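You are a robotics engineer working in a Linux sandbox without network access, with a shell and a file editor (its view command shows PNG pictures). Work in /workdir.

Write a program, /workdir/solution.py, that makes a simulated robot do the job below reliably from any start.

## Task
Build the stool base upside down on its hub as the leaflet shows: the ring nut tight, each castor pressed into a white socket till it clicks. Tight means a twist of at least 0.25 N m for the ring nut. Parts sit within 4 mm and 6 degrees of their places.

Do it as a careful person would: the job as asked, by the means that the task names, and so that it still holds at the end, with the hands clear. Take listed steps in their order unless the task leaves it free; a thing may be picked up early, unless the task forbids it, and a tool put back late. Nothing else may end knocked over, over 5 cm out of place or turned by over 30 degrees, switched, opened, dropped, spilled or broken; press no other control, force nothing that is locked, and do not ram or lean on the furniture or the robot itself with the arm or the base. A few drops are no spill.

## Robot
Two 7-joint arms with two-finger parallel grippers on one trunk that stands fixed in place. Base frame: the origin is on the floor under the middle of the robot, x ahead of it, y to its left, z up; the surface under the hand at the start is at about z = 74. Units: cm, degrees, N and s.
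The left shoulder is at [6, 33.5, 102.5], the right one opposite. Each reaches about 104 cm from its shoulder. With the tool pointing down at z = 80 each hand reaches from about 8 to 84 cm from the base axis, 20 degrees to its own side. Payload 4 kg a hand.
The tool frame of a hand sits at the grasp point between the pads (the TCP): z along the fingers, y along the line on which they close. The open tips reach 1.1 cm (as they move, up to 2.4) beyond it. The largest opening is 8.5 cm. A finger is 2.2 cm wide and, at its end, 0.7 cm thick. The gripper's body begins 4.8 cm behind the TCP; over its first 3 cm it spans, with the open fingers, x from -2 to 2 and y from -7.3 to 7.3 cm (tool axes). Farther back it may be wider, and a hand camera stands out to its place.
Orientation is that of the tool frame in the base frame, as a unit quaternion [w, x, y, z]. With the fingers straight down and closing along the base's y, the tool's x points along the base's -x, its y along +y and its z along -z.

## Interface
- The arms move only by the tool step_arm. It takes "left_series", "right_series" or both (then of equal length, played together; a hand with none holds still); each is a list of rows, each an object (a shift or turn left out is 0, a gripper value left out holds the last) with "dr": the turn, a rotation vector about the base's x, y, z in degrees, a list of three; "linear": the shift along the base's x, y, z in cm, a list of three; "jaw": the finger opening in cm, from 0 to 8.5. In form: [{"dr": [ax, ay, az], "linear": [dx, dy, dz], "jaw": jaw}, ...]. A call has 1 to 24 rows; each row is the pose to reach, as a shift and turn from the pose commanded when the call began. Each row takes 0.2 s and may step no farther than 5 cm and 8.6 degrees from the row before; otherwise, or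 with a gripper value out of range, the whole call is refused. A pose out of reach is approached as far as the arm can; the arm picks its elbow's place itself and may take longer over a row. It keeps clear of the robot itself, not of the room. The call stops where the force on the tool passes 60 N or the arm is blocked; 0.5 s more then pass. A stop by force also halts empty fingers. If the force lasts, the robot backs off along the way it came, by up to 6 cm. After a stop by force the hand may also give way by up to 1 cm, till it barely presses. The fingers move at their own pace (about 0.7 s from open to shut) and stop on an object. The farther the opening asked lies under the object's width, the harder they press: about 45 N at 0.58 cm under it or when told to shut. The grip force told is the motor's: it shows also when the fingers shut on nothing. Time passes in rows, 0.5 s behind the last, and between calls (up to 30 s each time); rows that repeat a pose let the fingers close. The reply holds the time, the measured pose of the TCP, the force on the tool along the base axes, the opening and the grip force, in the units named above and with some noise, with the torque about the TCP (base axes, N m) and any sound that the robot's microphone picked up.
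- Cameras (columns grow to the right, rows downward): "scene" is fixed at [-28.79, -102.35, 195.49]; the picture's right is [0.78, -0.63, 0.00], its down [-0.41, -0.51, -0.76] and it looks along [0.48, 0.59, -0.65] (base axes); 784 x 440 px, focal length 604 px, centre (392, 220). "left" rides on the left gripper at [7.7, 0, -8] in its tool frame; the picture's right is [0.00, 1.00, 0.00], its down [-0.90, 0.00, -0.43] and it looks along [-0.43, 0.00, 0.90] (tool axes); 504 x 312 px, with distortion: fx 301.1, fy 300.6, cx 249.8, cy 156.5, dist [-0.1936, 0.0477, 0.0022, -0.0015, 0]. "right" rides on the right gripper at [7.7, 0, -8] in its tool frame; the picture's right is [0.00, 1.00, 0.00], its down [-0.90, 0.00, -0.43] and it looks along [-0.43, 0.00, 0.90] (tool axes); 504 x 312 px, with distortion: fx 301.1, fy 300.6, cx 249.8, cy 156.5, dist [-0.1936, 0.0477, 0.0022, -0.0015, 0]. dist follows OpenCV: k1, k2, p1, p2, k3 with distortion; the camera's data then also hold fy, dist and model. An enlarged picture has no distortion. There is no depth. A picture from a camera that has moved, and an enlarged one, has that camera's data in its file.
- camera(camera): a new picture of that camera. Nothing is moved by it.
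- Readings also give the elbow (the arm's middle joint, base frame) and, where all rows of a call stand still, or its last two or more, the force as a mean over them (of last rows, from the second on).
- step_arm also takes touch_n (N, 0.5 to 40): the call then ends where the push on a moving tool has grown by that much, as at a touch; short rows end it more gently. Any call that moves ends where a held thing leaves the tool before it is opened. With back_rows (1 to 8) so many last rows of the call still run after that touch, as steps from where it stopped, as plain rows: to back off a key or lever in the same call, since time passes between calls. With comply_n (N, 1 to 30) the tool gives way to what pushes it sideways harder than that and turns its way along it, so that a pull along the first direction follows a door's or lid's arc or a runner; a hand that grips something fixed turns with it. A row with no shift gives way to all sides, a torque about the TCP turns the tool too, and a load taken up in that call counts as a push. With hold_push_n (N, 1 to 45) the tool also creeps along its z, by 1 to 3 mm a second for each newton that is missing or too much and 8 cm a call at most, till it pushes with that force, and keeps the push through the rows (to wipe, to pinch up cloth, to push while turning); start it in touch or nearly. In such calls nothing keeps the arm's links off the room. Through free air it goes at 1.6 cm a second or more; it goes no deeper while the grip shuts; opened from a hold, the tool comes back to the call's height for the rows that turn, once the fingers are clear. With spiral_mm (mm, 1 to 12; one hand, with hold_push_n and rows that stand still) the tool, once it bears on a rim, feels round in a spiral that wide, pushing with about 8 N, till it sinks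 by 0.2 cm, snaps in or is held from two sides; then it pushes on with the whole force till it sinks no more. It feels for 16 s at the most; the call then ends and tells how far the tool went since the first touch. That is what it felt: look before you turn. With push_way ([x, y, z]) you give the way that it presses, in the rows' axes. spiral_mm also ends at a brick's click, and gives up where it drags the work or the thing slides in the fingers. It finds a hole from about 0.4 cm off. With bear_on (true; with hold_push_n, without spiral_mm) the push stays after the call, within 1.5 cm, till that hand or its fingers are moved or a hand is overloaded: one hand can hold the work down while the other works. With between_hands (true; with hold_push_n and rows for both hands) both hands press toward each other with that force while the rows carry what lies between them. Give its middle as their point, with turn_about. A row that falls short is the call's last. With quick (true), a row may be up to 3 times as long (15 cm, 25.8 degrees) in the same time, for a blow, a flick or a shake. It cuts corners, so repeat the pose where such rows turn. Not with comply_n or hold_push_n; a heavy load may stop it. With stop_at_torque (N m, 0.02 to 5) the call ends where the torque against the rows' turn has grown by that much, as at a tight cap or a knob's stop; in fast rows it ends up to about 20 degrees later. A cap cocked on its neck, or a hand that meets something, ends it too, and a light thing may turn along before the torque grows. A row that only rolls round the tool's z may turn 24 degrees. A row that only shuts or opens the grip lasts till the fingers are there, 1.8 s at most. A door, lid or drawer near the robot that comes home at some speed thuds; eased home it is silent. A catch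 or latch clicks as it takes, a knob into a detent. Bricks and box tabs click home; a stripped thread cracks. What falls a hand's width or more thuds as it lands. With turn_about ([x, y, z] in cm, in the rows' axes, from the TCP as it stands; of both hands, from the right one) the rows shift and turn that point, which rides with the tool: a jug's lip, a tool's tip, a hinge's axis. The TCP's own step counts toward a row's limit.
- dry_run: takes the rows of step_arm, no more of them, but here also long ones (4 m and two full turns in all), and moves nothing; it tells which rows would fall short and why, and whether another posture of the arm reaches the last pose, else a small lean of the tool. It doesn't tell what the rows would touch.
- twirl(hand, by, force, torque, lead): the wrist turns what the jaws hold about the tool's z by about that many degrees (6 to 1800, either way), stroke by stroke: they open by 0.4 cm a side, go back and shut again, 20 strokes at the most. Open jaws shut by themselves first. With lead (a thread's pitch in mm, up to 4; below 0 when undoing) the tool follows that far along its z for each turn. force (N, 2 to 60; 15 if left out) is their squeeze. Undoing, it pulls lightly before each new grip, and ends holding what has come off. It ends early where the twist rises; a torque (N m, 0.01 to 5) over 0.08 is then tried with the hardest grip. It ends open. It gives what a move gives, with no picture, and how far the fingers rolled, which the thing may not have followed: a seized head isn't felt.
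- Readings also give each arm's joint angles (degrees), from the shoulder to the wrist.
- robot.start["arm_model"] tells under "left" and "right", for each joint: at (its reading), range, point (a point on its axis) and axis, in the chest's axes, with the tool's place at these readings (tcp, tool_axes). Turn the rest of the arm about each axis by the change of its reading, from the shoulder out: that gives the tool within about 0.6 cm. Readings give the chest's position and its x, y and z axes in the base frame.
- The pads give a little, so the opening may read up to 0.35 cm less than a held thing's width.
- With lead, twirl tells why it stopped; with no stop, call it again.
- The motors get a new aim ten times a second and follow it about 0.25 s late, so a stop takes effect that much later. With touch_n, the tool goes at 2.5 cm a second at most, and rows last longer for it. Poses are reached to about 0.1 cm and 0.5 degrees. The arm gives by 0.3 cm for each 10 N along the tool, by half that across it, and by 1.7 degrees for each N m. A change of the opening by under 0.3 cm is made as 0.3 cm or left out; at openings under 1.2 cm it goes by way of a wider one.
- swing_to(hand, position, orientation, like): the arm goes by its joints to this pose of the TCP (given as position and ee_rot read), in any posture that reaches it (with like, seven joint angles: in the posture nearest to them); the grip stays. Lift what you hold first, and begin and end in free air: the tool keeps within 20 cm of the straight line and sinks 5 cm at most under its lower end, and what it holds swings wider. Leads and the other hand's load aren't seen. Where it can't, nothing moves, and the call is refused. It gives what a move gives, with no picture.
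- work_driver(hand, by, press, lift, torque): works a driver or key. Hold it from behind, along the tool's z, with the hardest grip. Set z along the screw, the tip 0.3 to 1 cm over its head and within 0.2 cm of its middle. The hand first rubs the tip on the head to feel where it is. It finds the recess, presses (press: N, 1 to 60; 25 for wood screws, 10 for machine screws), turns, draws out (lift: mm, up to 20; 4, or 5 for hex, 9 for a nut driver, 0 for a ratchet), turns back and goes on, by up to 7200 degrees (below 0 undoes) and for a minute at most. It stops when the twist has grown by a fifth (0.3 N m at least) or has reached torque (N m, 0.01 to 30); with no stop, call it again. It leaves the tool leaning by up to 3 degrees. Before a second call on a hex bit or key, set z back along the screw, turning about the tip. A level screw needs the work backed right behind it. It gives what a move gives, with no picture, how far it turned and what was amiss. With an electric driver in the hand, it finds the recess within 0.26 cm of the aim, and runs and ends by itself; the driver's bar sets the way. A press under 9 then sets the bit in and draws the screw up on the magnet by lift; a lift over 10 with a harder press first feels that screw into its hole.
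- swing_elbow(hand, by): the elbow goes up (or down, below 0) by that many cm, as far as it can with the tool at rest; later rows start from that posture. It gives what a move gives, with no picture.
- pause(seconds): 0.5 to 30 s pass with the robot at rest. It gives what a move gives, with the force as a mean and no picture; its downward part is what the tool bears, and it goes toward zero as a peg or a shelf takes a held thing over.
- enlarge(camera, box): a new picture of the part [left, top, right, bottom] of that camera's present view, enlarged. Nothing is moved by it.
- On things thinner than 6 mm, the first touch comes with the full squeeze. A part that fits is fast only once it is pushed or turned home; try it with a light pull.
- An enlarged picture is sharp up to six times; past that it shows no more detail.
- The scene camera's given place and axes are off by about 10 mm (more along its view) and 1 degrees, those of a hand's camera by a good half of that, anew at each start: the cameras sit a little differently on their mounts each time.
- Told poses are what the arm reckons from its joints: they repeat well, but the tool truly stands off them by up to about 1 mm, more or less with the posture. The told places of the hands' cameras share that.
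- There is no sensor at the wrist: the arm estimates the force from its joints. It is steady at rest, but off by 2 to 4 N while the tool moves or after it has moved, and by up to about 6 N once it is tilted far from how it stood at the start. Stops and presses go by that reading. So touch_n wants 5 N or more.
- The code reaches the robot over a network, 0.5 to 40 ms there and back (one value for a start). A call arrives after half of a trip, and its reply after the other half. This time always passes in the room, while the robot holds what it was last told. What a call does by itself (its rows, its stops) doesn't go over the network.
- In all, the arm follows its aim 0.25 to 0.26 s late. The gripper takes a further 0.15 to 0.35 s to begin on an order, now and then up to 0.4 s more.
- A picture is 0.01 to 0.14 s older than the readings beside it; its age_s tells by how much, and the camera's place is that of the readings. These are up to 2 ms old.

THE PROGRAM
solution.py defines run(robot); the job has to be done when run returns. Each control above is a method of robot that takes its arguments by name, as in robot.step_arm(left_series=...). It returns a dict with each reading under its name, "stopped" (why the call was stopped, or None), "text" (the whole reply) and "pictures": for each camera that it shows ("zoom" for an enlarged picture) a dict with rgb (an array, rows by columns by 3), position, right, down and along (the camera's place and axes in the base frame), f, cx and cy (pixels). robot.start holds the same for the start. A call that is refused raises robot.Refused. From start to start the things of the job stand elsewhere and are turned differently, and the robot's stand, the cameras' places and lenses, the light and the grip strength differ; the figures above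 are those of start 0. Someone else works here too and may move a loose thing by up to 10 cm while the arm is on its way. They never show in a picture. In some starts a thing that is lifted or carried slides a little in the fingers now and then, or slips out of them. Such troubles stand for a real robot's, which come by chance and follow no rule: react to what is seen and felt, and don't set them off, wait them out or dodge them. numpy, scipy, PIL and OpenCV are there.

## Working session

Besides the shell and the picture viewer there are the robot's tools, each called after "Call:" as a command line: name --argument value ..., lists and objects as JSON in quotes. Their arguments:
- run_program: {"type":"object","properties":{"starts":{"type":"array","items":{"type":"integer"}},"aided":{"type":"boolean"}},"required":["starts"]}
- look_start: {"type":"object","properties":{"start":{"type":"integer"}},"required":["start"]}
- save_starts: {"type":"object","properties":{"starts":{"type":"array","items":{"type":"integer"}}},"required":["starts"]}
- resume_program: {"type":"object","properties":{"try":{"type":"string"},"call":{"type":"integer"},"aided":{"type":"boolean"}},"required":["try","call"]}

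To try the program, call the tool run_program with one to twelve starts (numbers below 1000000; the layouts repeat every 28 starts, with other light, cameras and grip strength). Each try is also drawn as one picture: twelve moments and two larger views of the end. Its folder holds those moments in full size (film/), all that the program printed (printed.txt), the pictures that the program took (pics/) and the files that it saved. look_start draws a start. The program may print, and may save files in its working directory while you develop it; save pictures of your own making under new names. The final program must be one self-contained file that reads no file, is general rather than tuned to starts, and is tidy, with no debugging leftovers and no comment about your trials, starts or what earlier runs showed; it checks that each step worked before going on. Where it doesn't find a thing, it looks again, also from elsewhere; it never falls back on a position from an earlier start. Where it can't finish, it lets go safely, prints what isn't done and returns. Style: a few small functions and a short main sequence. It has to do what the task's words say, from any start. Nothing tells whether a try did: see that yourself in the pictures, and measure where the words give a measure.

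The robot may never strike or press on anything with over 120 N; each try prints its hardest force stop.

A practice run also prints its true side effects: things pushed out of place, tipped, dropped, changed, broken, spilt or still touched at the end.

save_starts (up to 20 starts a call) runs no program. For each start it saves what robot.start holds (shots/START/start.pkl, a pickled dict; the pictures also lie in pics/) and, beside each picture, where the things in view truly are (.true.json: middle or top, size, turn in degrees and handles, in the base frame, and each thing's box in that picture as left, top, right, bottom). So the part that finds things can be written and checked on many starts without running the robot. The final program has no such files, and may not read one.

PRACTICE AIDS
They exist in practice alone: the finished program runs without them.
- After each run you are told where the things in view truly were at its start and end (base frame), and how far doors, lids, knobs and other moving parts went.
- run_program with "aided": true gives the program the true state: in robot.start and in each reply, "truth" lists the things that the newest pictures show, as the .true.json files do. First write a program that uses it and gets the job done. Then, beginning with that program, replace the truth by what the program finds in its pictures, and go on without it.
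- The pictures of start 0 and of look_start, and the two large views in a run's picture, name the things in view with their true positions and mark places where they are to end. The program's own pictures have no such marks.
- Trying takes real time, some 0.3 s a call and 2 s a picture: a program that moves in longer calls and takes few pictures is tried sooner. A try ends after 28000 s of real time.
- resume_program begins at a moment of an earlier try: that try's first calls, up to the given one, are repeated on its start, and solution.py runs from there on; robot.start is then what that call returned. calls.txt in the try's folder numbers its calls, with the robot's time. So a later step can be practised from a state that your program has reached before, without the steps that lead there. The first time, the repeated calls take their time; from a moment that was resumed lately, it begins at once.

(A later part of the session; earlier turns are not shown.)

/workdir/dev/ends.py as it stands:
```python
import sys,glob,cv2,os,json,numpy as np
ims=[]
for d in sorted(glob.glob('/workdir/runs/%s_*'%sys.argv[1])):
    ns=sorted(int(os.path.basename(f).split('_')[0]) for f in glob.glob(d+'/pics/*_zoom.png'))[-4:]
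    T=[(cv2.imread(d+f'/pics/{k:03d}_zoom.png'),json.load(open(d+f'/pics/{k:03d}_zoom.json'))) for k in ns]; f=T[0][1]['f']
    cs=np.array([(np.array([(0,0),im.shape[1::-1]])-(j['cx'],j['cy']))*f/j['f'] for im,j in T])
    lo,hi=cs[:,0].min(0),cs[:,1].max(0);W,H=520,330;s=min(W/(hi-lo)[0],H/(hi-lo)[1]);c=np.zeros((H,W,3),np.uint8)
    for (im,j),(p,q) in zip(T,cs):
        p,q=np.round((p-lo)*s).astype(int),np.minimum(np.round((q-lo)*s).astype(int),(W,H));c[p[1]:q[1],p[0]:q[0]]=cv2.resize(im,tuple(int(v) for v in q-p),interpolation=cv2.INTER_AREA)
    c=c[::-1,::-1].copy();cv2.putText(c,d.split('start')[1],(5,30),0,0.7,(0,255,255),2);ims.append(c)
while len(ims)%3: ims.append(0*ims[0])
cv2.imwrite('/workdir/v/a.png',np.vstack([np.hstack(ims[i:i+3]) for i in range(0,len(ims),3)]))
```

Call:
run_program --starts '[176,177,178,179,180,181,182,183,184,185,192,203]' --aided false

```text
start 176: the program ran to its end; ended at 1536 s after 1133 calls; force stops 0; side effects: none; picture: runs/047_start176/film.png
truly, at the start (base frame, cm): stool leg middle [50.2, 44.8, 77.8], turned 90.0 degrees; white socket middle [77.3, -16.5, 76.1], turned -93.0 degrees; stool leg middle [56.3, 44.8, 77.8], turned 90.0 degrees; white socket middle [82.6, -18.9, 76.1], turned -139.0 degrees; stool leg middle [62.4, 44.8, 77.8], turned 90.0 degrees; white socket middle [71.5, -18.1, 76.1], turned 161.0 degrees; stool leg middle [68.5, 44.8, 77.8], turned 90.0 degrees; white socket middle [77.5, -38.4, 75.2], turned 120.0 degrees; stool leg middle [76.3, 46.2, 77.9], turned 115.0 degrees; white socket middle [67.6, -38.1, 75.2], turned -120.0 degrees; clamp plate middle [54.5, -12.8, 75.4], turned -90.0 degrees; stool castor middle [64.9, -6.9, 76.9], turned -71.0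 degrees; stool castor middle [45.1, -22.3, 76.1], turned 164.0 degrees; stool castor middle [56.9, -34.9, 76.0], turned -35.0 degrees; stool castor middle [75.3, -11.6, 76.9], turned 74.0 degrees; stool castor middle [66.9, -28.0, 76.9], turned -3.0 degrees
truly, at the end (base frame, cm): stool leg middle [71.3, 23.1, 78.4], turned 71.0 degrees; white socket middle [73.4, -6.2, 80.5], turned -104.0 degrees; stool leg middle [58.1, 19.1, 78.4], turned 142.0 degrees; white socket middle [52.0, 1.2, 80.5], turned -3.0 degrees; stool leg middle [57.9, 5.2, 78.4], turned -146.0 degrees; stool leg middle [71.1, 0.7, 78.4], turned -72.0 degrees; white socket middle [73.8, 29.9, 80.5], turned 163.0 degrees; stool leg middle [79.3, 11.8, 78.4], turned -1.0 degrees; white socket middle [52.4, 23.5, 80.5], turned 85.0 degrees; clamp plate middle [67.5, 12.0, 79.4], turned -173.0 degrees; stool castor middle [85.3, 11.4, 83.1], turned -166.0 degrees; stool castor middle [72.9, 30.8, 83.1], turned 130.0 degrees; stool castor middle [51.3, 23.0, 83.1], turned -157.0 degrees; stool castor middle [72.2, -6.2, 83.1], turned 180.0 degrees; stool castor middle [51.6, 0.0, 83.1], turned -112.0 degrees; ring nut middle [67.5, 11.9, 80.9], turned -38.0 degrees
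The stool base is built.

start 177: the program ran to its end; ended at 2056 s after 1373 calls; force stops 0; side effects: none; picture: runs/047_start177/film.png
truly, at the start (base frame, cm): stool leg middle [50.2, 44.8, 77.8], turned 90.0 degrees; white socket middle [73.2, -13.5, 76.1], turned -90.0 degrees; stool leg middle [56.3, 44.8, 77.8], turned 90.0 degrees; white socket middle [78.3, -13.9, 76.1], turned -153.0 degrees; stool leg middle [62.4, 44.8, 77.8], turned 90.0 degrees; white socket middle [69.5, -24.9, 76.1], turned -169.0 degrees; stool leg middle [67.3, 39.4, 76.8], turned 92.0 degrees; white socket middle [61.8, -37.5, 75.2], turned 12.0 degrees; stool leg middle [81.9, 43.8, 77.3], turned 128.0 degrees; white socket middle [66.4, -38.0, 75.2], turned -100.0 degrees; clamp plate middle [50.4, -10.3, 75.4], turned -124.0 degrees; stool castor middle [63.3, -6.7, 76.9], turned 75.0 degrees; stool castor middle [57.3, 1.1, 76.9], turned 58.0 degrees; stool castor middle [52.0, -26.3, 78.2], turned 84.0 degrees; stool castor middle [80.3, -24.7, 76.9], turned 121.0 degrees; stool castor middle [77.9, -36.7, 76.0], turned 97.0 degrees
truly, at the end (base frame, cm): stool leg middle [71.4, 23.3, 78.4], turned 71.0 degrees; stool leg middle [58.1, 19.2, 78.4], turned 143.0 degrees; white socket middle [73.8, 30.1, 80.5], turned -39.0 degrees; stool leg middle [70.9, 0.9, 78.4], turned -73.0 degrees; white socket middle [52.3, 23.5, 80.5], turned -37.0 degrees; stool leg middle [57.8, 5.3, 78.4], turned -144.0 degrees; white socket middle [73.1, -5.9, 80.5], turned 68.0 degrees; stool leg middle [79.2, 11.8, 78.4], turned -1.0 degrees; white socket middle [52.0, 1.0, 80.5], turned 119.0 degrees; clamp plate middle [67.5, 12.1, 79.4], turned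 -180.0 degrees; stool castor middle [52.8, 22.4, 83.1], turned -66.0 degrees; stool castor middle [85.2, 11.4, 83.1], turned -165.0 degrees; stool castor middle [50.9, 1.6, 83.1], turned 156.0 degrees; stool castor middle [73.0, -7.2, 83.1], turned -89.0 degrees; stool castor middle [73.1, 29.0, 83.1], turned -123.0 degrees; ring nut middle [67.5, 12.1, 80.9], turned -29.0 degrees
The stool base is built.

start 178: the program ran to its end; ended at 1469 s after 1045 calls; force stops 0; side effects: none; picture: runs/047_start178/film.png
truly, at the start (base frame, cm): stool leg middle [50.2, 44.8, 77.8], turned 90.0 degrees; white socket middle [77.2, -18.7, 76.1], turned -50.0 degrees; stool leg middle [56.3, 44.8, 77.8], turned 90.0 degrees; white socket middle [74.4, -12.7, 76.1], turned -61.0 degrees; stool leg middle [62.4, 44.8, 77.8], turned 90.0 degrees; white socket middle [84.4, -23.9, 76.1], turned 161.0 degrees; stool leg middle [68.5, 44.8, 77.8], turned 90.0 degrees; white socket middle [61.1, -2.2, 76.1], turned -133.0 degrees; stool leg middle [79.5, 38.4, 76.8], turned 88.0 degrees; white socket middle [70.6, -32.3, 76.1], turned -117.0 degrees; clamp plate middle [54.5, -12.8, 75.4], turned -90.0 degrees; stool castor middle [56.0, -35.3, 76.0], turned -146.0 degrees; stool castor middle [63.5, -40.4, 76.0], turned 125.0 degrees; stool castor middle [79.9, -36.5, 76.0], turned -77.0 degrees; stool castor middle [58.8, -23.2, 78.4], turned 0.0 degrees; stool castor middle [46.9, -25.1, 76.5], turned 160.0 degrees
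truly, at the end (base frame, cm): stool leg middle [71.3, 23.2, 78.4], turned 71.0 degrees; white socket middle [73.2, -6.1, 80.5], turned -30.0 degrees; stool leg middle [58.0, 5.3, 78.4], turned -145.0 degrees; white socket middle [73.7, 30.0, 80.5], turned 0.0 degrees; stool leg middle [71.0, 0.8, 78.4], turned -73.0 degrees; white socket middle [52.1, 1.2, 80.5], turned -86.0 degrees; stool leg middle [58.1, 19.0, 78.4], turned 143.0 degrees; white socket middle [86.5, 11.7, 80.5], turned -74.0 degrees; stool leg middle [79.3, 11.8, 78.4], turned -1.0 degrees; white socket middle [52.3, 23.3, 80.5], turned -70.0 degrees; clamp plate middle [67.5, 12.0, 79.4], turned 176.0 degrees; stool castor middle [73.0, 29.0, 83.1], turned -126.0 degrees; stool castor middle [85.3, 11.4, 83.1], turned -167.0 degrees; stool castor middle [51.6, 0.0, 83.1], turned -115.0 degrees; stool castor middle [72.4, -7.0, 83.1], turned -132.0 degrees; stool castor middle [52.5, 24.5, 83.1], turned 83.0 degrees
lay_plate: the right arm's swing was stopped: stopped (right hand): the held thing left the tool; the commanded pose is now the measured one
The stool base is built.

start 179: the program ran to its end; ended at 1973 s after 1492 calls; force stops 0; side effects: none; picture: runs/047_start179/film.png
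truly, at the start (base frame, cm): stool leg middle [48.4, 19.6, 76.6], turned -108.0 degrees; white socket middle [75.1, -26.1, 76.1], turned -139.0 degrees; stool leg middle [56.3, 29.8, 77.8], turned 90.0 degrees; white socket middle [79.1, -35.8, 76.1], turned -57.0 degrees; stool leg middle [62.4, 29.8, 77.8], turned 90.0 degrees; white socket middle [83.2, -31.0, 76.1], turned 23.0 degrees; stool leg middle [68.5, 29.8, 77.8], turned 90.0 degrees; white socket middle [75.8, -47.0, 76.1], turned -152.0 degrees; stool leg middle [85.0, 28.8, 76.6], turned -25.0 degrees; white socket middle [63.6, -51.4, 75.2], turned -21.0 degrees; clamp plate middle [52.1, -24.5, 75.4], turned -132.0 degrees; stool castor middle [55.0, -53.9, 76.0], turned 116.0 degrees; stool castor middle [47.5, -48.8, 76.3], turned -89.0 degrees; stool castor middle [76.8, -53.7, 76.0], turned -178.0 degrees; stool castor middle [58.8, -38.2, 78.4], turned 0.0 degrees; stool castor middle [63.5, -21.7, 76.9], turned -71.0 degrees
truly, at the end (base frame, cm): stool leg middle [79.3, -3.3, 78.4], turned -1.0 degrees; white socket middle [73.1, -21.1, 80.5], turned -147.0 degrees; stool leg middle [70.9, -14.3, 78.4], turned -72.0 degrees; white socket middle [86.5, -3.4, 80.5], turned 118.0 degrees; stool leg middle [57.9, -9.7, 78.4], turned -144.0 degrees; white socket middle [52.1, -13.9, 80.5], turned -137.0 degrees; stool leg middle [58.1, 4.2, 78.4], turned 143.0 degrees; white socket middle [52.4, 8.5, 80.5], turned -65.0 degrees; stool leg middle [71.4, 8.1, 78.4], turned 71.0 degrees; white socket middle [73.8, 15.0, 80.5], turned -32.0 degrees; clamp plate middle [67.5, -3.0, 79.4], turned 94.0 degrees; stool castor middle [72.9, -22.3, 83.1], turned -100.0 degrees; stool castor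 middle [51.2, 8.3, 83.1], turned -171.0 degrees; stool castor middle [73.1, 13.9, 83.1], turned -124.0 degrees; stool castor middle [87.6, -3.0, 83.1], turned 16.0 degrees; stool castor middle [50.8, -13.8, 83.1], turned 173.0 degrees
fit_socket: the right hand fell short
fit_socket: the socket couldn't be lined up
fit_socket: the socket couldn't be lined up
fit_socket: the right arm's swing was stopped: stopped (right hand): the held thing left the tool; the commanded pose is now the measured one
fit_socket: the right arm's swing was stopped: stopped (right hand): the held thing left the tool; the commanded pose is now the measured one
The stool base is built.

start 180: the program ran to its end; ended at 1492 s after 1072 calls; force stops 0; side effects: none; picture: runs/047_start180/film.png
truly, at the start (base frame, cm): stool leg middle [50.2, 39.8, 77.8], turned 90.0 degrees; white socket middle [72.1, -16.2, 76.1], turned -12.0 degrees; stool leg middle [56.3, 39.8, 77.8], turned 90.0 degrees; white socket middle [84.2, -20.9, 76.1], turned 96.0 degrees; stool leg middle [62.4, 39.8, 77.8], turned 90.0 degrees; white socket middle [77.0, -16.1, 76.1], turned -108.0 degrees; stool leg middle [69.6, 30.4, 76.8], turned -103.0 degrees; white socket middle [66.9, -33.8, 76.1], turned 100.0 degrees; stool leg middle [82.2, 3.6, 76.8], turned -91.0 degrees; white socket middle [73.5, -33.4, 76.1], turned 134.0 degrees; clamp plate middle [50.8, -15.7, 75.4], turned 146.0 degrees; stool castor middle [50.5, -41.3, 76.0], turned 154.0 degrees; stool castor middle [45.1, -29.3, 76.0], turned 111.0 degrees; stool castor middle [79.0, -38.9, 76.6], turned -104.0 degrees; stool castor middle [60.5, -25.9, 76.9], turned -29.0 degrees; stool castor middle [60.7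, -41.1, 77.1], turned 68.0 degrees
truly, at the end (base frame, cm): stool leg middle [58.1, 14.1, 78.4], turned 142.0 degrees; white socket middle [52.5, 18.5, 80.5], turned 20.0 degrees; stool leg middle [57.9, 0.3, 78.4], turned -146.0 degrees; white socket middle [86.5, 6.9, 80.5], turned 150.0 degrees; stool leg middle [71.3, 18.2, 78.4], turned 71.0 degrees; white socket middle [73.7, 25.0, 80.5], turned -92.0 degrees; stool leg middle [71.0, -4.3, 78.4], turned -73.0 degrees; stool leg middle [79.3, 6.9, 78.4], turned 0.0 degrees; clamp plate middle [67.5, 7.1, 79.4], turned 91.0 degrees; stool castor middle [51.8, -5.0, 83.1], turned -99.0 degrees; stool castor middle [85.6, 6.0, 83.1], turned -136.0 degrees; stool castor middle [72.7, 25.7, 83.1], turned 144.0 degrees; stool castor middle [52.3, 17.3, 83.1], turned -97.0 degrees; stool castor middle [73.1, -12.3, 83.1], turned -88.0 degrees; ring nut middle [67.5, 7.0, 80.9], turned -157.0 degrees
fit_castor: the castor wasn't caught
The stool base is built.

start 181: the program ran to its end; ended at 1413 s after 1009 calls; force stops 0; side effects: none; picture: runs/047_start181/film.png
truly, at the start (base frame, cm): stool leg middle [50.2, 34.8, 77.8], turned 90.0 degrees; white socket middle [68.9, -34.1, 76.1], turned 61.0 degrees; stool leg middle [56.3, 34.8, 77.8], turned 90.0 degrees; white socket middle [79.6, -20.8, 76.1], turned -1.0 degrees; stool leg middle [62.4, 34.8, 77.8], turned 90.0 degrees; white socket middle [80.4, -30.2, 76.1], turned 3.0 degrees; stool leg middle [68.5, 34.8, 77.8], turned 90.0 degrees; white socket middle [65.1, -48.6, 75.2], turned 125.0 degrees; stool leg middle [83.8, 37.0, 76.6], turned -2.0 degrees; white socket middle [49.7, -46.4, 75.2], turned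 15.0 degrees; clamp plate middle [50.7, -19.9, 75.4], turned -134.0 degrees; stool castor middle [51.8, -40.5, 78.4], turned 0.0 degrees; stool castor middle [64.1, -8.7, 77.0], turned 46.0 degrees; stool castor middle [77.5, -47.3, 76.0], turned 10.0 degrees; stool castor middle [58.8, -33.2, 78.4], turned 0.0 degrees; stool castor middle [60.2, -46.5, 76.1], turned 131.0 degrees
truly, at the end (base frame, cm): stool leg middle [58.1, 9.1, 78.4], turned 143.0 degrees; stool leg middle [57.9, -4.7, 78.4], turned -145.0 degrees; white socket middle [86.4, 2.2, 80.5], turned 2.0 degrees; stool leg middle [71.3, 13.3, 78.4], turned 71.0 degrees; white socket middle [52.4, 13.5, 80.5], turned 100.0 degrees; stool leg middle [79.2, 2.1, 78.4], turned 1.0 degrees; stool leg middle [70.9, -9.2, 78.4], turned -74.0 degrees; white socket middle [73.6, 20.1, 80.5], turned -1.0 degrees; clamp plate middle [67.6, 2.2, 79.4], turned 178.0 degrees; stool castor middle [74.7, 20.6, 83.1], turned 26.0 degrees; stool castor middle [52.7, -9.8, 83.1], turned -55.0 degrees; stool castor middle [51.1, 13.3, 83.1], turned -171.0 degrees; stool castor middle [87.5, 2.5, 83.1], turned 16.0 degrees; stool castor middle [73.0, -17.3, 83.1], turned -88.0 degrees; ring nut middle [67.5, 2.1, 80.9], turned -145.0 degrees
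The stool base is built.

start 182: the program ran to its end; ended at 1377 s after 1039 calls; force stops 0; side effects: none; picture: runs/047_start182/film.png
truly, at the start (base frame, cm): stool leg middle [46.6, 39.5, 76.3], turned 65.0 degrees; white socket middle [77.5, -19.4, 76.1], turned -171.0 degrees; stool leg middle [56.3, 44.8, 77.8], turned 90.0 degrees; white socket middle [77.3, -15.0, 76.1], turned -26.0 degrees; stool leg middle [62.4, 44.8, 77.8], turned 90.0 degrees; white socket middle [80.4, -24.9, 76.1], turned 143.0 degrees; stool leg middle [68.5, 44.8, 77.8], turned 90.0 degrees; white socket middle [49.8, -45.6, 74.9], turned 98.0 degrees; stool leg middle [83.8, 42.7, 76.8], turned 56.0 degrees; white socket middle [53.3, -38.4, 75.2], turned 7.0 degrees; clamp plate middle [51.3, -16.0, 75.4], turned 57.0 degrees; stool castor middle [47.3, -35.2, 76.0], turned 168.0 degrees; stool castor middle [63.1, 0.7, 76.9], turned 28.0 degrees; stool castor middle [76.8, -34.5, 76.4], turned -53.0 degrees; stool castor middle [66.3, -23.7, 76.9], turned 177.0 degrees; stool castor middle [57.1, -38.5, 76.1], turned 134.0 degrees
truly, at the end (base frame, cm): stool leg middle [71.0, 0.9, 78.4], turned -72.0 degrees; white socket middle [73.2, -5.9, 80.5], turned -108.0 degrees; stool leg middle [58.1, 19.2, 78.4], turned 143.0 degrees; white socket middle [86.6, 11.8, 80.5], turned 31.0 degrees; stool leg middle [57.9, 5.3, 78.4], turned -145.0 degrees; white socket middle [73.8, 30.0, 80.5], turned -146.0 degrees; stool leg middle [71.4, 23.2, 78.4], turned 71.0 degrees; white socket middle [52.4, 23.5, 80.5], turned -33.0 degrees; stool leg middle [79.3, 11.9, 78.4], turned -1.0 degrees; clamp plate middle [67.5, 12.1, 79.4], turned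 122.0 degrees; stool castor middle [52.7, 0.3, 83.1], turned -55.0 degrees; stool castor middle [52.6, 22.3, 83.1], turned -79.0 degrees; stool castor middle [72.0, -5.7, 83.1], turned 166.0 degrees; stool castor middle [85.4, 11.5, 83.1], turned -166.0 degrees; stool castor middle [72.9, 30.9, 83.1], turned 133.0 degrees; ring nut middle [67.5, 12.0, 80.9], turned -160.0 degrees
The stool base is built.

start 183: the program ran to its end; ended at 1569 s after 1150 calls; force stops 0; side effects: none; picture: runs/047_start183/film.png
truly, at the start (base frame, cm): stool leg middle [46.6, 23.6, 76.5], turned 118.0 degrees; white socket middle [67.0, -38.3, 76.1], turned -118.0 degrees; stool leg middle [56.3, 24.8, 77.8], turned 90.0 degrees; white socket middle [65.4, -44.6, 76.1], turned -155.0 degrees; stool leg middle [62.4, 24.8, 77.8], turned 90.0 degrees; white socket middle [77.8, -43.0, 76.1], turned -30.0 degrees; stool leg middle [68.5, 24.8, 77.8], turned 90.0 degrees; white socket middle [56.1, -23.0, 76.1], turned -137.0 degrees; stool leg middle [84.7, 14.2, 76.8], turned 58.0 degrees; white socket middle [52.6, -57.2, 75.2], turned -84.0 degrees; clamp plate middle [54.5, -32.8, 75.4], turned -90.0 degrees; stool castor middle [78.5, -54.9, 76.2], turned -96.0 degrees; stool castor middle [55.2, -46.9, 77.0], turned 81.0 degrees; stool castor middle [58.7, -55.3, 76.0], turned -165.0 degrees; stool castor middle [58.8, -43.2, 78.4], turned 0.0 degrees; stool castor middle [45.2, -22.5, 76.1], turned -129.0 degrees
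truly, at the end (base frame, cm): stool leg middle [70.9, -19.4, 78.4], turned -73.0 degrees; white socket middle [52.4, 3.5, 80.5], turned 35.0 degrees; stool leg middle [57.8, -14.8, 78.4], turned -145.0 degrees; white socket middle [52.0, -19.0, 80.5], turned 70.0 degrees; stool leg middle [79.3, -8.3, 78.4], turned -1.0 degrees; white socket middle [73.1, -26.2, 80.5], turned 66.0 degrees; stool leg middle [58.1, -0.9, 78.4], turned 143.0 degrees; white socket middle [73.8, 9.8, 80.5], turned -101.0 degrees; stool leg middle [71.4, 3.1, 78.4], turned 71.0 degrees; clamp plate middle [67.5, -8.0, 79.4], turned -82.0 degrees; stool castor middle [73.0, 10.8, 83.1], turned 130.0 degrees; stool castor middle [50.8, -18.8, 83.1], turned 173.0 degrees; stool castor middle [51.3, 3.0, 83.1], turned -154.0 degrees; stool castor middle [86.9, -9.5, 83.1], turned -71.0 degrees; stool castor middle [72.4, -25.2, 83.1], turned 124.0 degrees; ring nut middle [67.5, -8.0, 80.9], turned -130.0 degrees
fit_leg: the leg can't be made out in the fingers
The stool base is built.

start 184: the program ran to its end; ended at 1342 s after 1038 calls; force stops 0; side effects: none; picture: runs/047_start184/film.png
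truly, at the start (base frame, cm): stool leg middle [50.2, 44.8, 77.8], turned 90.0 degrees; white socket middle [77.8, -18.2, 76.1], turned 159.0 degrees; stool leg middle [56.3, 44.8, 77.8], turned 90.0 degrees; white socket middle [74.8, -24.3, 76.1], turned -78.0 degrees; stool leg middle [62.4, 44.8, 77.8], turned 90.0 degrees; white socket middle [68.6, -24.5, 76.1], turned -150.0 degrees; stool leg middle [68.5, 44.8, 77.8], turned 90.0 degrees; white socket middle [71.1, -30.9, 76.1], turned -126.0 degrees; stool leg middle [81.8, 45.7, 77.8], turned 127.0 degrees; white socket middle [64.9, -5.6, 76.1], turned -108.0 degrees; clamp plate middle [51.1, -11.9, 75.4], turned 143.0 degrees; stool castor middle [58.8, -41.9, 77.3], turned -104.0 degrees; stool castor middle [51.2, -37.5, 76.0], turned -146.0 degrees; stool castor middle [58.6, -27.3, 76.9], turned -15.0 degrees; stool castor middle [65.2, -14.2, 76.9], turned -62.0 degrees; stool castor middle [70.3, -36.6, 76.0], turned -160.0 degrees
truly, at the end (base frame, cm): stool leg middle [71.4, 23.3, 78.4], turned 71.0 degrees; white socket middle [73.8, 30.1, 80.5], turned -139.0 degrees; stool leg middle [57.9, 5.3, 78.4], turned -145.0 degrees; white socket middle [52.2, 23.4, 80.5], turned -49.0 degrees; stool leg middle [71.0, 0.8, 78.4], turned -73.0 degrees; stool leg middle [58.0, 19.1, 78.4], turned 144.0 degrees; stool leg middle [79.3, 11.9, 78.4], turned -1.0 degrees; white socket middle [86.5, 11.8, 80.5], turned -76.0 degrees; clamp plate middle [67.5, 12.1, 79.4], turned 37.0 degrees; stool castor middle [52.9, 0.5, 83.1], turned -38.0 degrees; stool castor middle [72.3, -6.9, 83.1], turned -133.0 degrees; stool castor middle [51.8, 22.2, 83.1], turned -113.0 degrees; stool castor middle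 [73.1, 29.0, 83.1], turned -124.0 degrees; stool castor middle [85.5, 11.1, 83.1], turned -150.0 degrees; ring nut middle [67.5, 12.1, 80.9], turned 81.0 degrees
fit_leg: the leg can't be made out in the fingers
The stool base is built.

start 185: the program ran to its end; ended at 1624 s after 1203 calls; force stops 0; side effects: none; picture: runs/047_start185/film.png
truly, at the start (base frame, cm): stool leg middle [46.9, 35.8, 76.5], turned -106.0 degrees; white socket middle [84.2, -11.4, 76.1], turned -41.0 degrees; stool leg middle [56.3, 44.8, 77.8], turned 90.0 degrees; white socket middle [79.9, -24.7, 76.1], turned 85.0 degrees; stool leg middle [62.4, 44.8, 77.8], turned 90.0 degrees; white socket middle [69.8, -22.7, 76.1], turned -121.0 degrees; stool leg middle [68.5, 44.8, 77.8], turned 90.0 degrees; white socket middle [80.9, -31.0, 76.1], turned 59.0 degrees; stool leg middle [83.7, 27.0, 76.8], turned -99.0 degrees; white socket middle [66.1, -27.8, 76.1], turned -131.0 degrees; clamp plate middle [54.5, -12.8, 75.4], turned -90.0 degrees; stool castor middle [50.5, -37.8, 76.0], turned 87.0 degrees; stool castor middle [50.1, -27.5, 76.9], turned -18.0 degrees; stool castor middle [64.1, -2.7, 76.9], turned -56.0 degrees; stool castor middle [60.1, -26.3, 77.0], turned 78.0 degrees; stool castor middle [58.6, -43.7, 77.2], turned -109.0 degrees
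truly, at the end (base frame, cm): stool leg middle [71.1, 0.9, 78.4], turned -72.0 degrees; stool leg middle [58.0, 19.2, 78.4], turned 143.0 degrees; white socket middle [51.9, 1.1, 80.5], turned -145.0 degrees; stool leg middle [57.8, 5.2, 78.4], turned -145.0 degrees; white socket middle [73.3, -6.0, 80.5], turned -80.0 degrees; stool leg middle [71.3, 23.3, 78.4], turned 71.0 degrees; white socket middle [73.7, 30.1, 80.5], turned 71.0 degrees; stool leg middle [79.3, 12.0, 78.4], turned 0.0 degrees; white socket middle [52.3, 23.6, 80.5], turned 77.0 degrees; clamp plate middle [67.6, 12.1, 79.4], turned 171.0 degrees; stool castor middle [85.7, 11.1, 83.1], turned -133.0 degrees; stool castor middle [74.5, 29.2, 83.1], turned -46.0 degrees; stool castor middle [72.1, -6.4, 83.1], turned -162.0 degrees; stool castor middle [51.5, 2.2, 83.1], turned 112.0 degrees; stool castor middle [51.9, 22.4, 83.1], turned -112.0 degrees; ring nut middle [67.5, 12.1, 80.9], turned 172.0 degrees
fit_leg: the left hand was stopped: stopped in row 1 (left hand): the held thing left the tool; the commanded pose is now the measured one
fit_leg: the leg can't be made out in the fingers
The stool base is built.

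start 192: the program ran to its end; ended at 1410 s after 1078 calls; force stops 0; side effects: none; picture: runs/047_start192/film.png
truly, at the start (base frame, cm): stool leg middle [49.0, 43.2, 77.8], turned 84.0 degrees; white socket middle [83.1, -19.9, 76.1], turned -11.0 degrees; stool leg middle [56.3, 44.8, 77.8], turned 90.0 degrees; white socket middle [67.3, -21.9, 76.1], turned 91.0 degrees; stool leg middle [62.4, 44.8, 77.8], turned 90.0 degrees; white socket middle [73.2, -22.1, 76.1], turned -90.0 degrees; stool leg middle [74.8, 34.2, 76.8], turned 2.0 degrees; white socket middle [75.2, -37.6, 75.2], turned 61.0 degrees; stool leg middle [80.5, 43.2, 76.8], turned 27.0 degrees; white socket middle [76.1, -32.2, 76.1], turned 111.0 degrees; clamp plate middle [51.2, -12.1, 75.4], turned -90.0 degrees; stool castor middle [45.7, -21.9, 76.5], turned 97.0 degrees; stool castor middle [59.9, 1.3, 76.9], turned -79.0 degrees; stool castor middle [65.8, -26.6, 76.9], turned 134.0 degrees; stool castor middle [66.9, -15.0, 76.9], turned 120.0 degrees; stool castor middle [50.5, -35.1, 76.1], turned -9.0 degrees
truly, at the end (base frame, cm): stool leg middle [57.9, 18.8, 78.4], turned 144.0 degrees; white socket middle [86.5, 12.1, 80.5], turned 71.0 degrees; stool leg middle [58.0, 5.1, 78.4], turned -145.0 degrees; white socket middle [52.2, 1.0, 80.5], turned -71.0 degrees; stool leg middle [71.2, 0.8, 78.4], turned -72.0 degrees; white socket middle [52.1, 23.0, 80.5], turned 51.0 degrees; stool leg middle [71.1, 23.2, 78.4], turned 72.0 degrees; white socket middle [73.4, 30.0, 80.5], turned 144.0 degrees; stool leg middle [79.3, 12.1, 78.4], turned 0.0 degrees; clamp plate middle [67.5, 12.0, 79.4], turned -93.0 degrees; stool castor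 middle [52.6, 21.9, 83.1], turned -66.0 degrees; stool castor middle [85.6, 11.3, 83.1], turned -135.0 degrees; stool castor middle [72.4, -6.7, 83.1], turned -149.0 degrees; stool castor middle [72.7, 29.0, 83.1], turned -124.0 degrees; stool castor middle [52.3, -0.2, 83.1], turned -84.0 degrees; ring nut middle [67.5, 12.0, 80.9], turned 143.0 degrees
fit_leg: the fingers met something over the leg
The stool base is built.

start 203: the program ran to its end; ended at 2031 s after 1366 calls; force stops 0; side effects: none; picture: runs/047_start203/film.png
truly, at the start (base frame, cm): stool leg middle [50.2, 44.8, 77.8], turned 90.0 degrees; white socket middle [78.7, -19.2, 76.1], turned -83.0 degrees; stool leg middle [56.3, 44.8, 77.8], turned 90.0 degrees; white socket middle [71.5, -20.9, 76.1], turned -154.0 degrees; stool leg middle [62.4, 44.8, 77.8], turned 90.0 degrees; white socket middle [82.9, -23.7, 76.1], turned 156.0 degrees; stool leg middle [81.4, 35.4, 76.8], turned -106.0 degrees; white socket middle [82.1, -32.7, 76.1], turned 72.0 degrees; stool leg middle [68.8, 37.9, 76.8], turned 88.0 degrees; white socket middle [66.5, -42.2, 74.9], turned 110.0 degrees; clamp plate middle [54.5, -12.8, 75.4], turned -90.0 degrees; stool castor middle [53.8, -37.8, 76.0], turned -174.0 degrees; stool castor middle [63.5, -45.1, 76.0], turned 119.0 degrees; stool castor middle [58.8, -30.5, 78.4], turned 0.0 degrees; stool castor middle [63.4, -23.2, 76.9], turned 139.0 degrees; stool castor middle [66.4, -36.9, 77.2], turned 176.0 degrees
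truly, at the end (base frame, cm): stool leg middle [58.1, 19.2, 78.4], turned 143.0 degrees; white socket middle [73.1, -6.0, 80.5], turned -117.0 degrees; stool leg middle [57.9, 5.4, 78.4], turned -145.0 degrees; white socket middle [86.5, 11.7, 80.5], turned -69.0 degrees; stool leg middle [71.4, 23.2, 78.4], turned 71.0 degrees; white socket middle [73.8, 30.0, 80.5], turned 143.0 degrees; stool leg middle [79.3, 11.7, 78.4], turned -1.0 degrees; white socket middle [52.4, 23.5, 80.5], turned -164.0 degrees; stool leg middle [70.9, 0.8, 78.4], turned -73.0 degrees; white socket middle [52.0, 1.2, 80.5], turned 92.0 degrees; clamp plate middle [67.5, 12.0, 79.4], turned 29.0 degrees; stool castor middle [52.9, 22.4, 83.1], turned -67.0 degrees; stool castor middle [85.6, 10.8, 83.1], turned -137.0 degrees; stool castor middle [72.5, -7.1, 83.1], turned -116.0 degrees; stool castor middle [72.9, 29.1, 83.1], turned -136.0 degrees; stool castor middle [51.6, 2.3, 83.1], turned 110.0 degrees
fit_leg: the left arm's swing was stopped: stopped (left hand): the held thing left the tool; the commanded pose is now the measured one
fit_socket: the right arm's swing was stopped: stopped (right hand): the held thing left the tool; the commanded pose is now the measured one
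fit_socket: the socket wasn't caught
The stool base is built.
```

```bash
cd /workdir && cmp solution.py v/final_d.py && echo same; python dev/ends.py 047; python dev/sheet.py 047_start179 v/b.png list 520 1000 | awk '$2==4' | cut -c1-100; ls runs/047_start179/film
```

```text
same
522 4 [74.03, -6.72, 95.79] [-0.3692, 0.211, -0.9051]
530 4 [73.92, -6.65, 93.29] [-0.3686, 0.204, -0.9069]
541 4 [73.87, -6.74, 97.54] [-0.3721, 0.2058, -0.9051]
560 4 [73.72, 1.31, 97.02] [-0.3552, -0.2408, -0.9032]
570 4 [80.22, -35.32, 96.15] [0.0801, 0.0076, -0.9968]
586 4 [88.04, -2.33, 99.15] [0.0703, 0.0247, -0.9972]
597 4 [89.12, -2.43, 96.51] [-0.0329, -0.017, -0.9993]
606 4 [88.35, -2.9, 96.65] [0.0355, 0.0289, -0.9989]
623 4 [49.42, -29.67, 93.25] [0.0775, 0.0645, -0.9949]
637 4 [64.19, -16.07, 103.95] [0.5552, 0.3201, -0.7677]
643 4 [61.01, 0.23, 103.95] [0.6318, -0.1099, -0.7674]
649 4 [82.05, -3.82, 112.7] [0.085, -0.003, -0.9964]
656 4 [52.99, -28.33, 96.21] [0.0284, -0.0845, -0.996]
673 4 [87.87, -2.67, 99.2] [0.0762, 0.0249, -0.9968]
683 4 [88.26, -2.6, 96.83] [0.039, 0.013, -0.9992]
691 4 [89.3, -2.49, 96.46] [-0.0311, -0.0009, -0.9995]
700 4 [87.98, -2.85, 96.69] [0.0576, 0.0277, -0.9979]
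710 4 [89.15, -2.36, 96.42] [-0.0339, -0.0115, -0.9994]
719 4 [88.21, -2.66, 96.75] [0.0413, 0.0193, -0.9989]
728 4 [89.25, -2.35, 96.52] [-0.0297, -0.0075, -0.9995]
741 4 [53.42, -4.22, 93.86] [0.0699, -0.0389, -0.9968]
754 4 [64.23, -15.85, 103.94] [0.5564, 0.3195, -0.767]
761 4 [61.02, 0.34, 103.95] [0.632, -0.1095, -0.7672]
767 4 [82.14, -3.68, 112.73] [0.0883, 0.0006, -0.9961]
774 4 [63.33, -53.02, 95.32] [0.0012, -0.0798, -0.9969]
790 4 [87.8, -2.54, 99.16] [0.0755, 0.0277, -0.9967]
799 4 [87.72, -2.53, 96.57] [0.0757, 0.0278, -0.9967]
810 4 [89.23, -2.25, 96.32] [-0.0294, -0.004, -0.9996]
819 4 [88.17, -2.69, 96.65] [0.0385, 0.0375, -0.9985]
829 4 [89.22, -2.36, 96.3] [-0.0343, 0.0028, -0.9994]
838 4 [88.55, -2.61, 96.57] [0.0182, 0.0261, -0.9995]
846 4 [87.71, -2.61, 96.69] [0.0836, 0.0395, -0.9957]
862 4 [52.62, -30.41, 93.36] [-0.0005, 0.048, -0.9988]
876 4 [64.51, -15.94, 103.88] [0.5556, 0.3231, -0.7661]
883 4 [61.51, 0.41, 103.92] [0.6335, -0.1078, -0.7662]
889 4 [82.35, -3.76, 112.63] [0.0834, 0.0019, -0.9965]
896 4 [84.24, -32.08, 96.22] [0.0689, -0.0367, -0.997]
919 4 [65.16, -30.65, 105.93] [0.4998, 0.2858, -0.8177]
926 4 [65.21, -8.8, 105.95] [0.4971, -0.2919, -0.8171]
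933 4 [84.15, -19.8, 112.81] [-0.0027, 0.0017, -1.0]
940 4 [52.63, -1.17, 96.07] [0.0156, 0.0751, -0.9971]
957 4 [87.95, -2.77, 99.13] [0.0778, 0.0237, -0.9967]
966 4 [88.02, -3.03, 96.68] [0.0563, 0.0302, -0.9979]
979 4 [87.91, -3.01, 101.17] [0.0597, 0.035, -0.9976]
989 4 [77.2, -47.44, 96.08] [0.0734, -0.0156, -0.9972]
00_0s.png
01_73s.png
02_143s.png
03_250s.png
04_350s.png
05_484s.png
06_668s.png
07_944s.png
08_1288s.png
09_1517s.png
10_1771s.png
11_1973s.png
```

View /workdir/v/a.png

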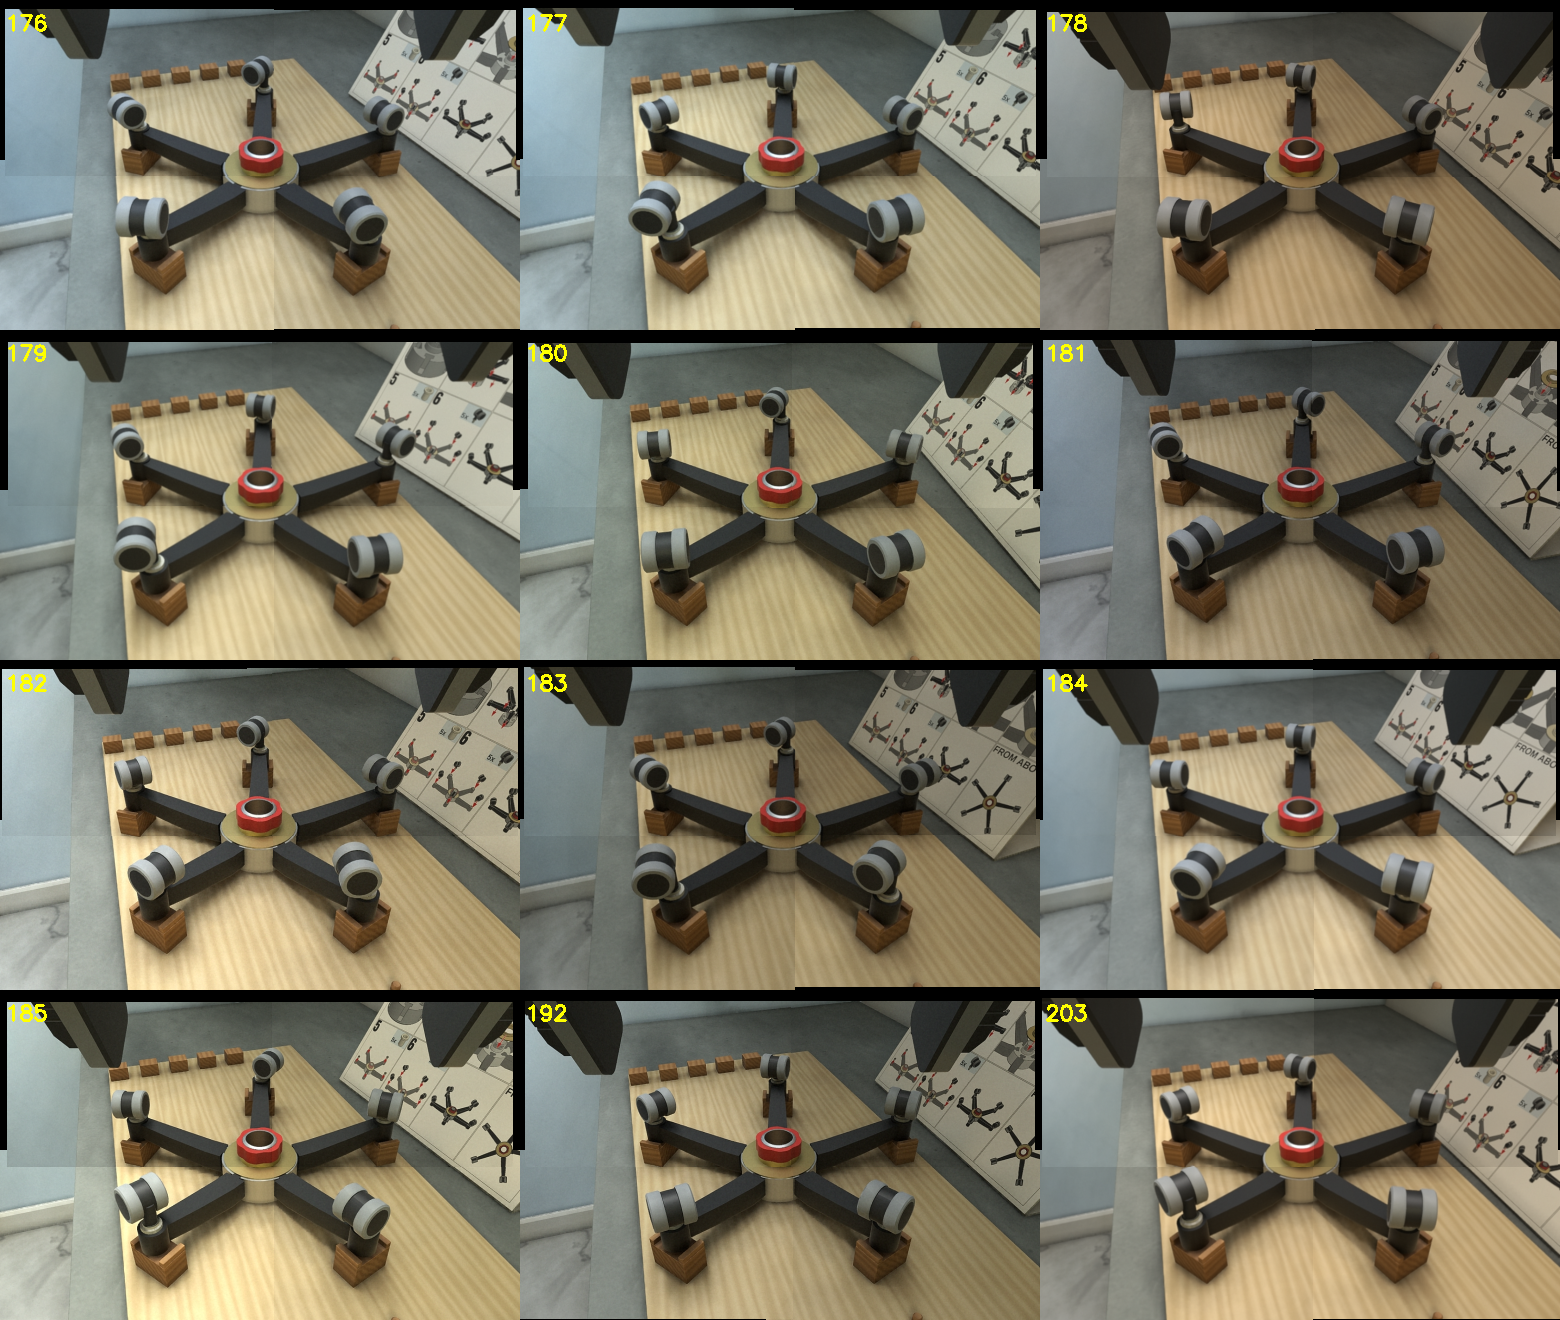

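```bash
cd /workdir; python dev/sheet.py 047_start179 v/b.png list 586 735 | awk '$2==1{print $1}' | tr '\n' ' ' > v/n.txt; cat v/n.txt; set -- $(cat v/n.txt); H=330 python dev/sheet.py 047_start179 v/a.png 597 606 691 700 $2 $3; grep -c . runs/047_*/printed.txt; cat runs/047_*/printed.txt | sed 's/.*held thing left.*/SLIP/' | sort | uniq -c
```

```text
591 602 611 628 661 678 688 696 705 715 724 733 runs/047_start176/printed.txt:1
runs/047_start177/printed.txt:1
runs/047_start178/printed.txt:2
runs/047_start179/printed.txt:6
runs/047_start180/printed.txt:2
runs/047_start181/printed.txt:1
runs/047_start182/printed.txt:1
runs/047_start183/printed.txt:2
runs/047_start184/printed.txt:2
runs/047_start185/printed.txt:3
runs/047_start192/printed.txt:2
runs/047_start203/printed.txt:4
      6 SLIP
     12 The stool base is built.
      1 fit_castor: the castor wasn't caught
      1 fit_leg: the fingers met something over the leg
      3 fit_leg: the leg can't be made out in the fingers
      1 fit_socket: the right hand fell short
      2 fit_socket: the socket couldn't be lined up
      1 fit_socket: the socket wasn't caught
```

View /workdir/v/a.png

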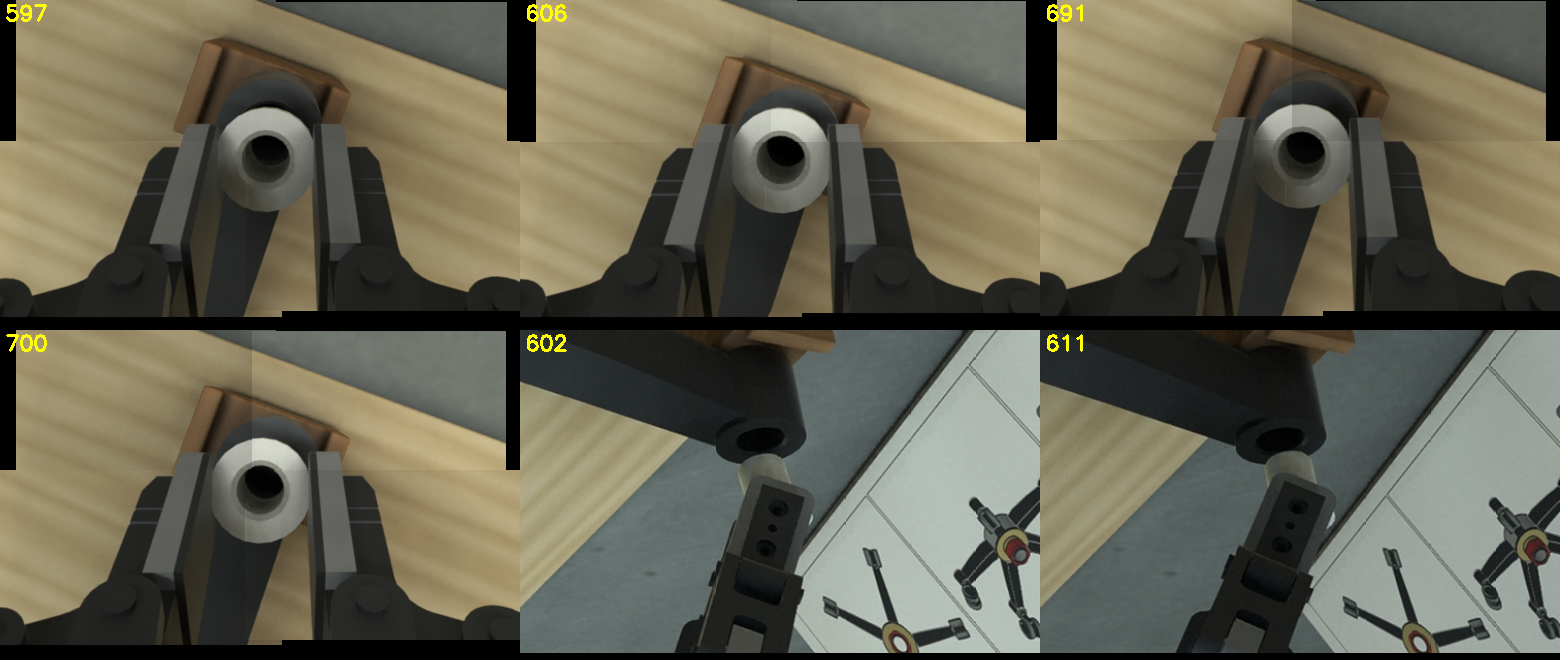

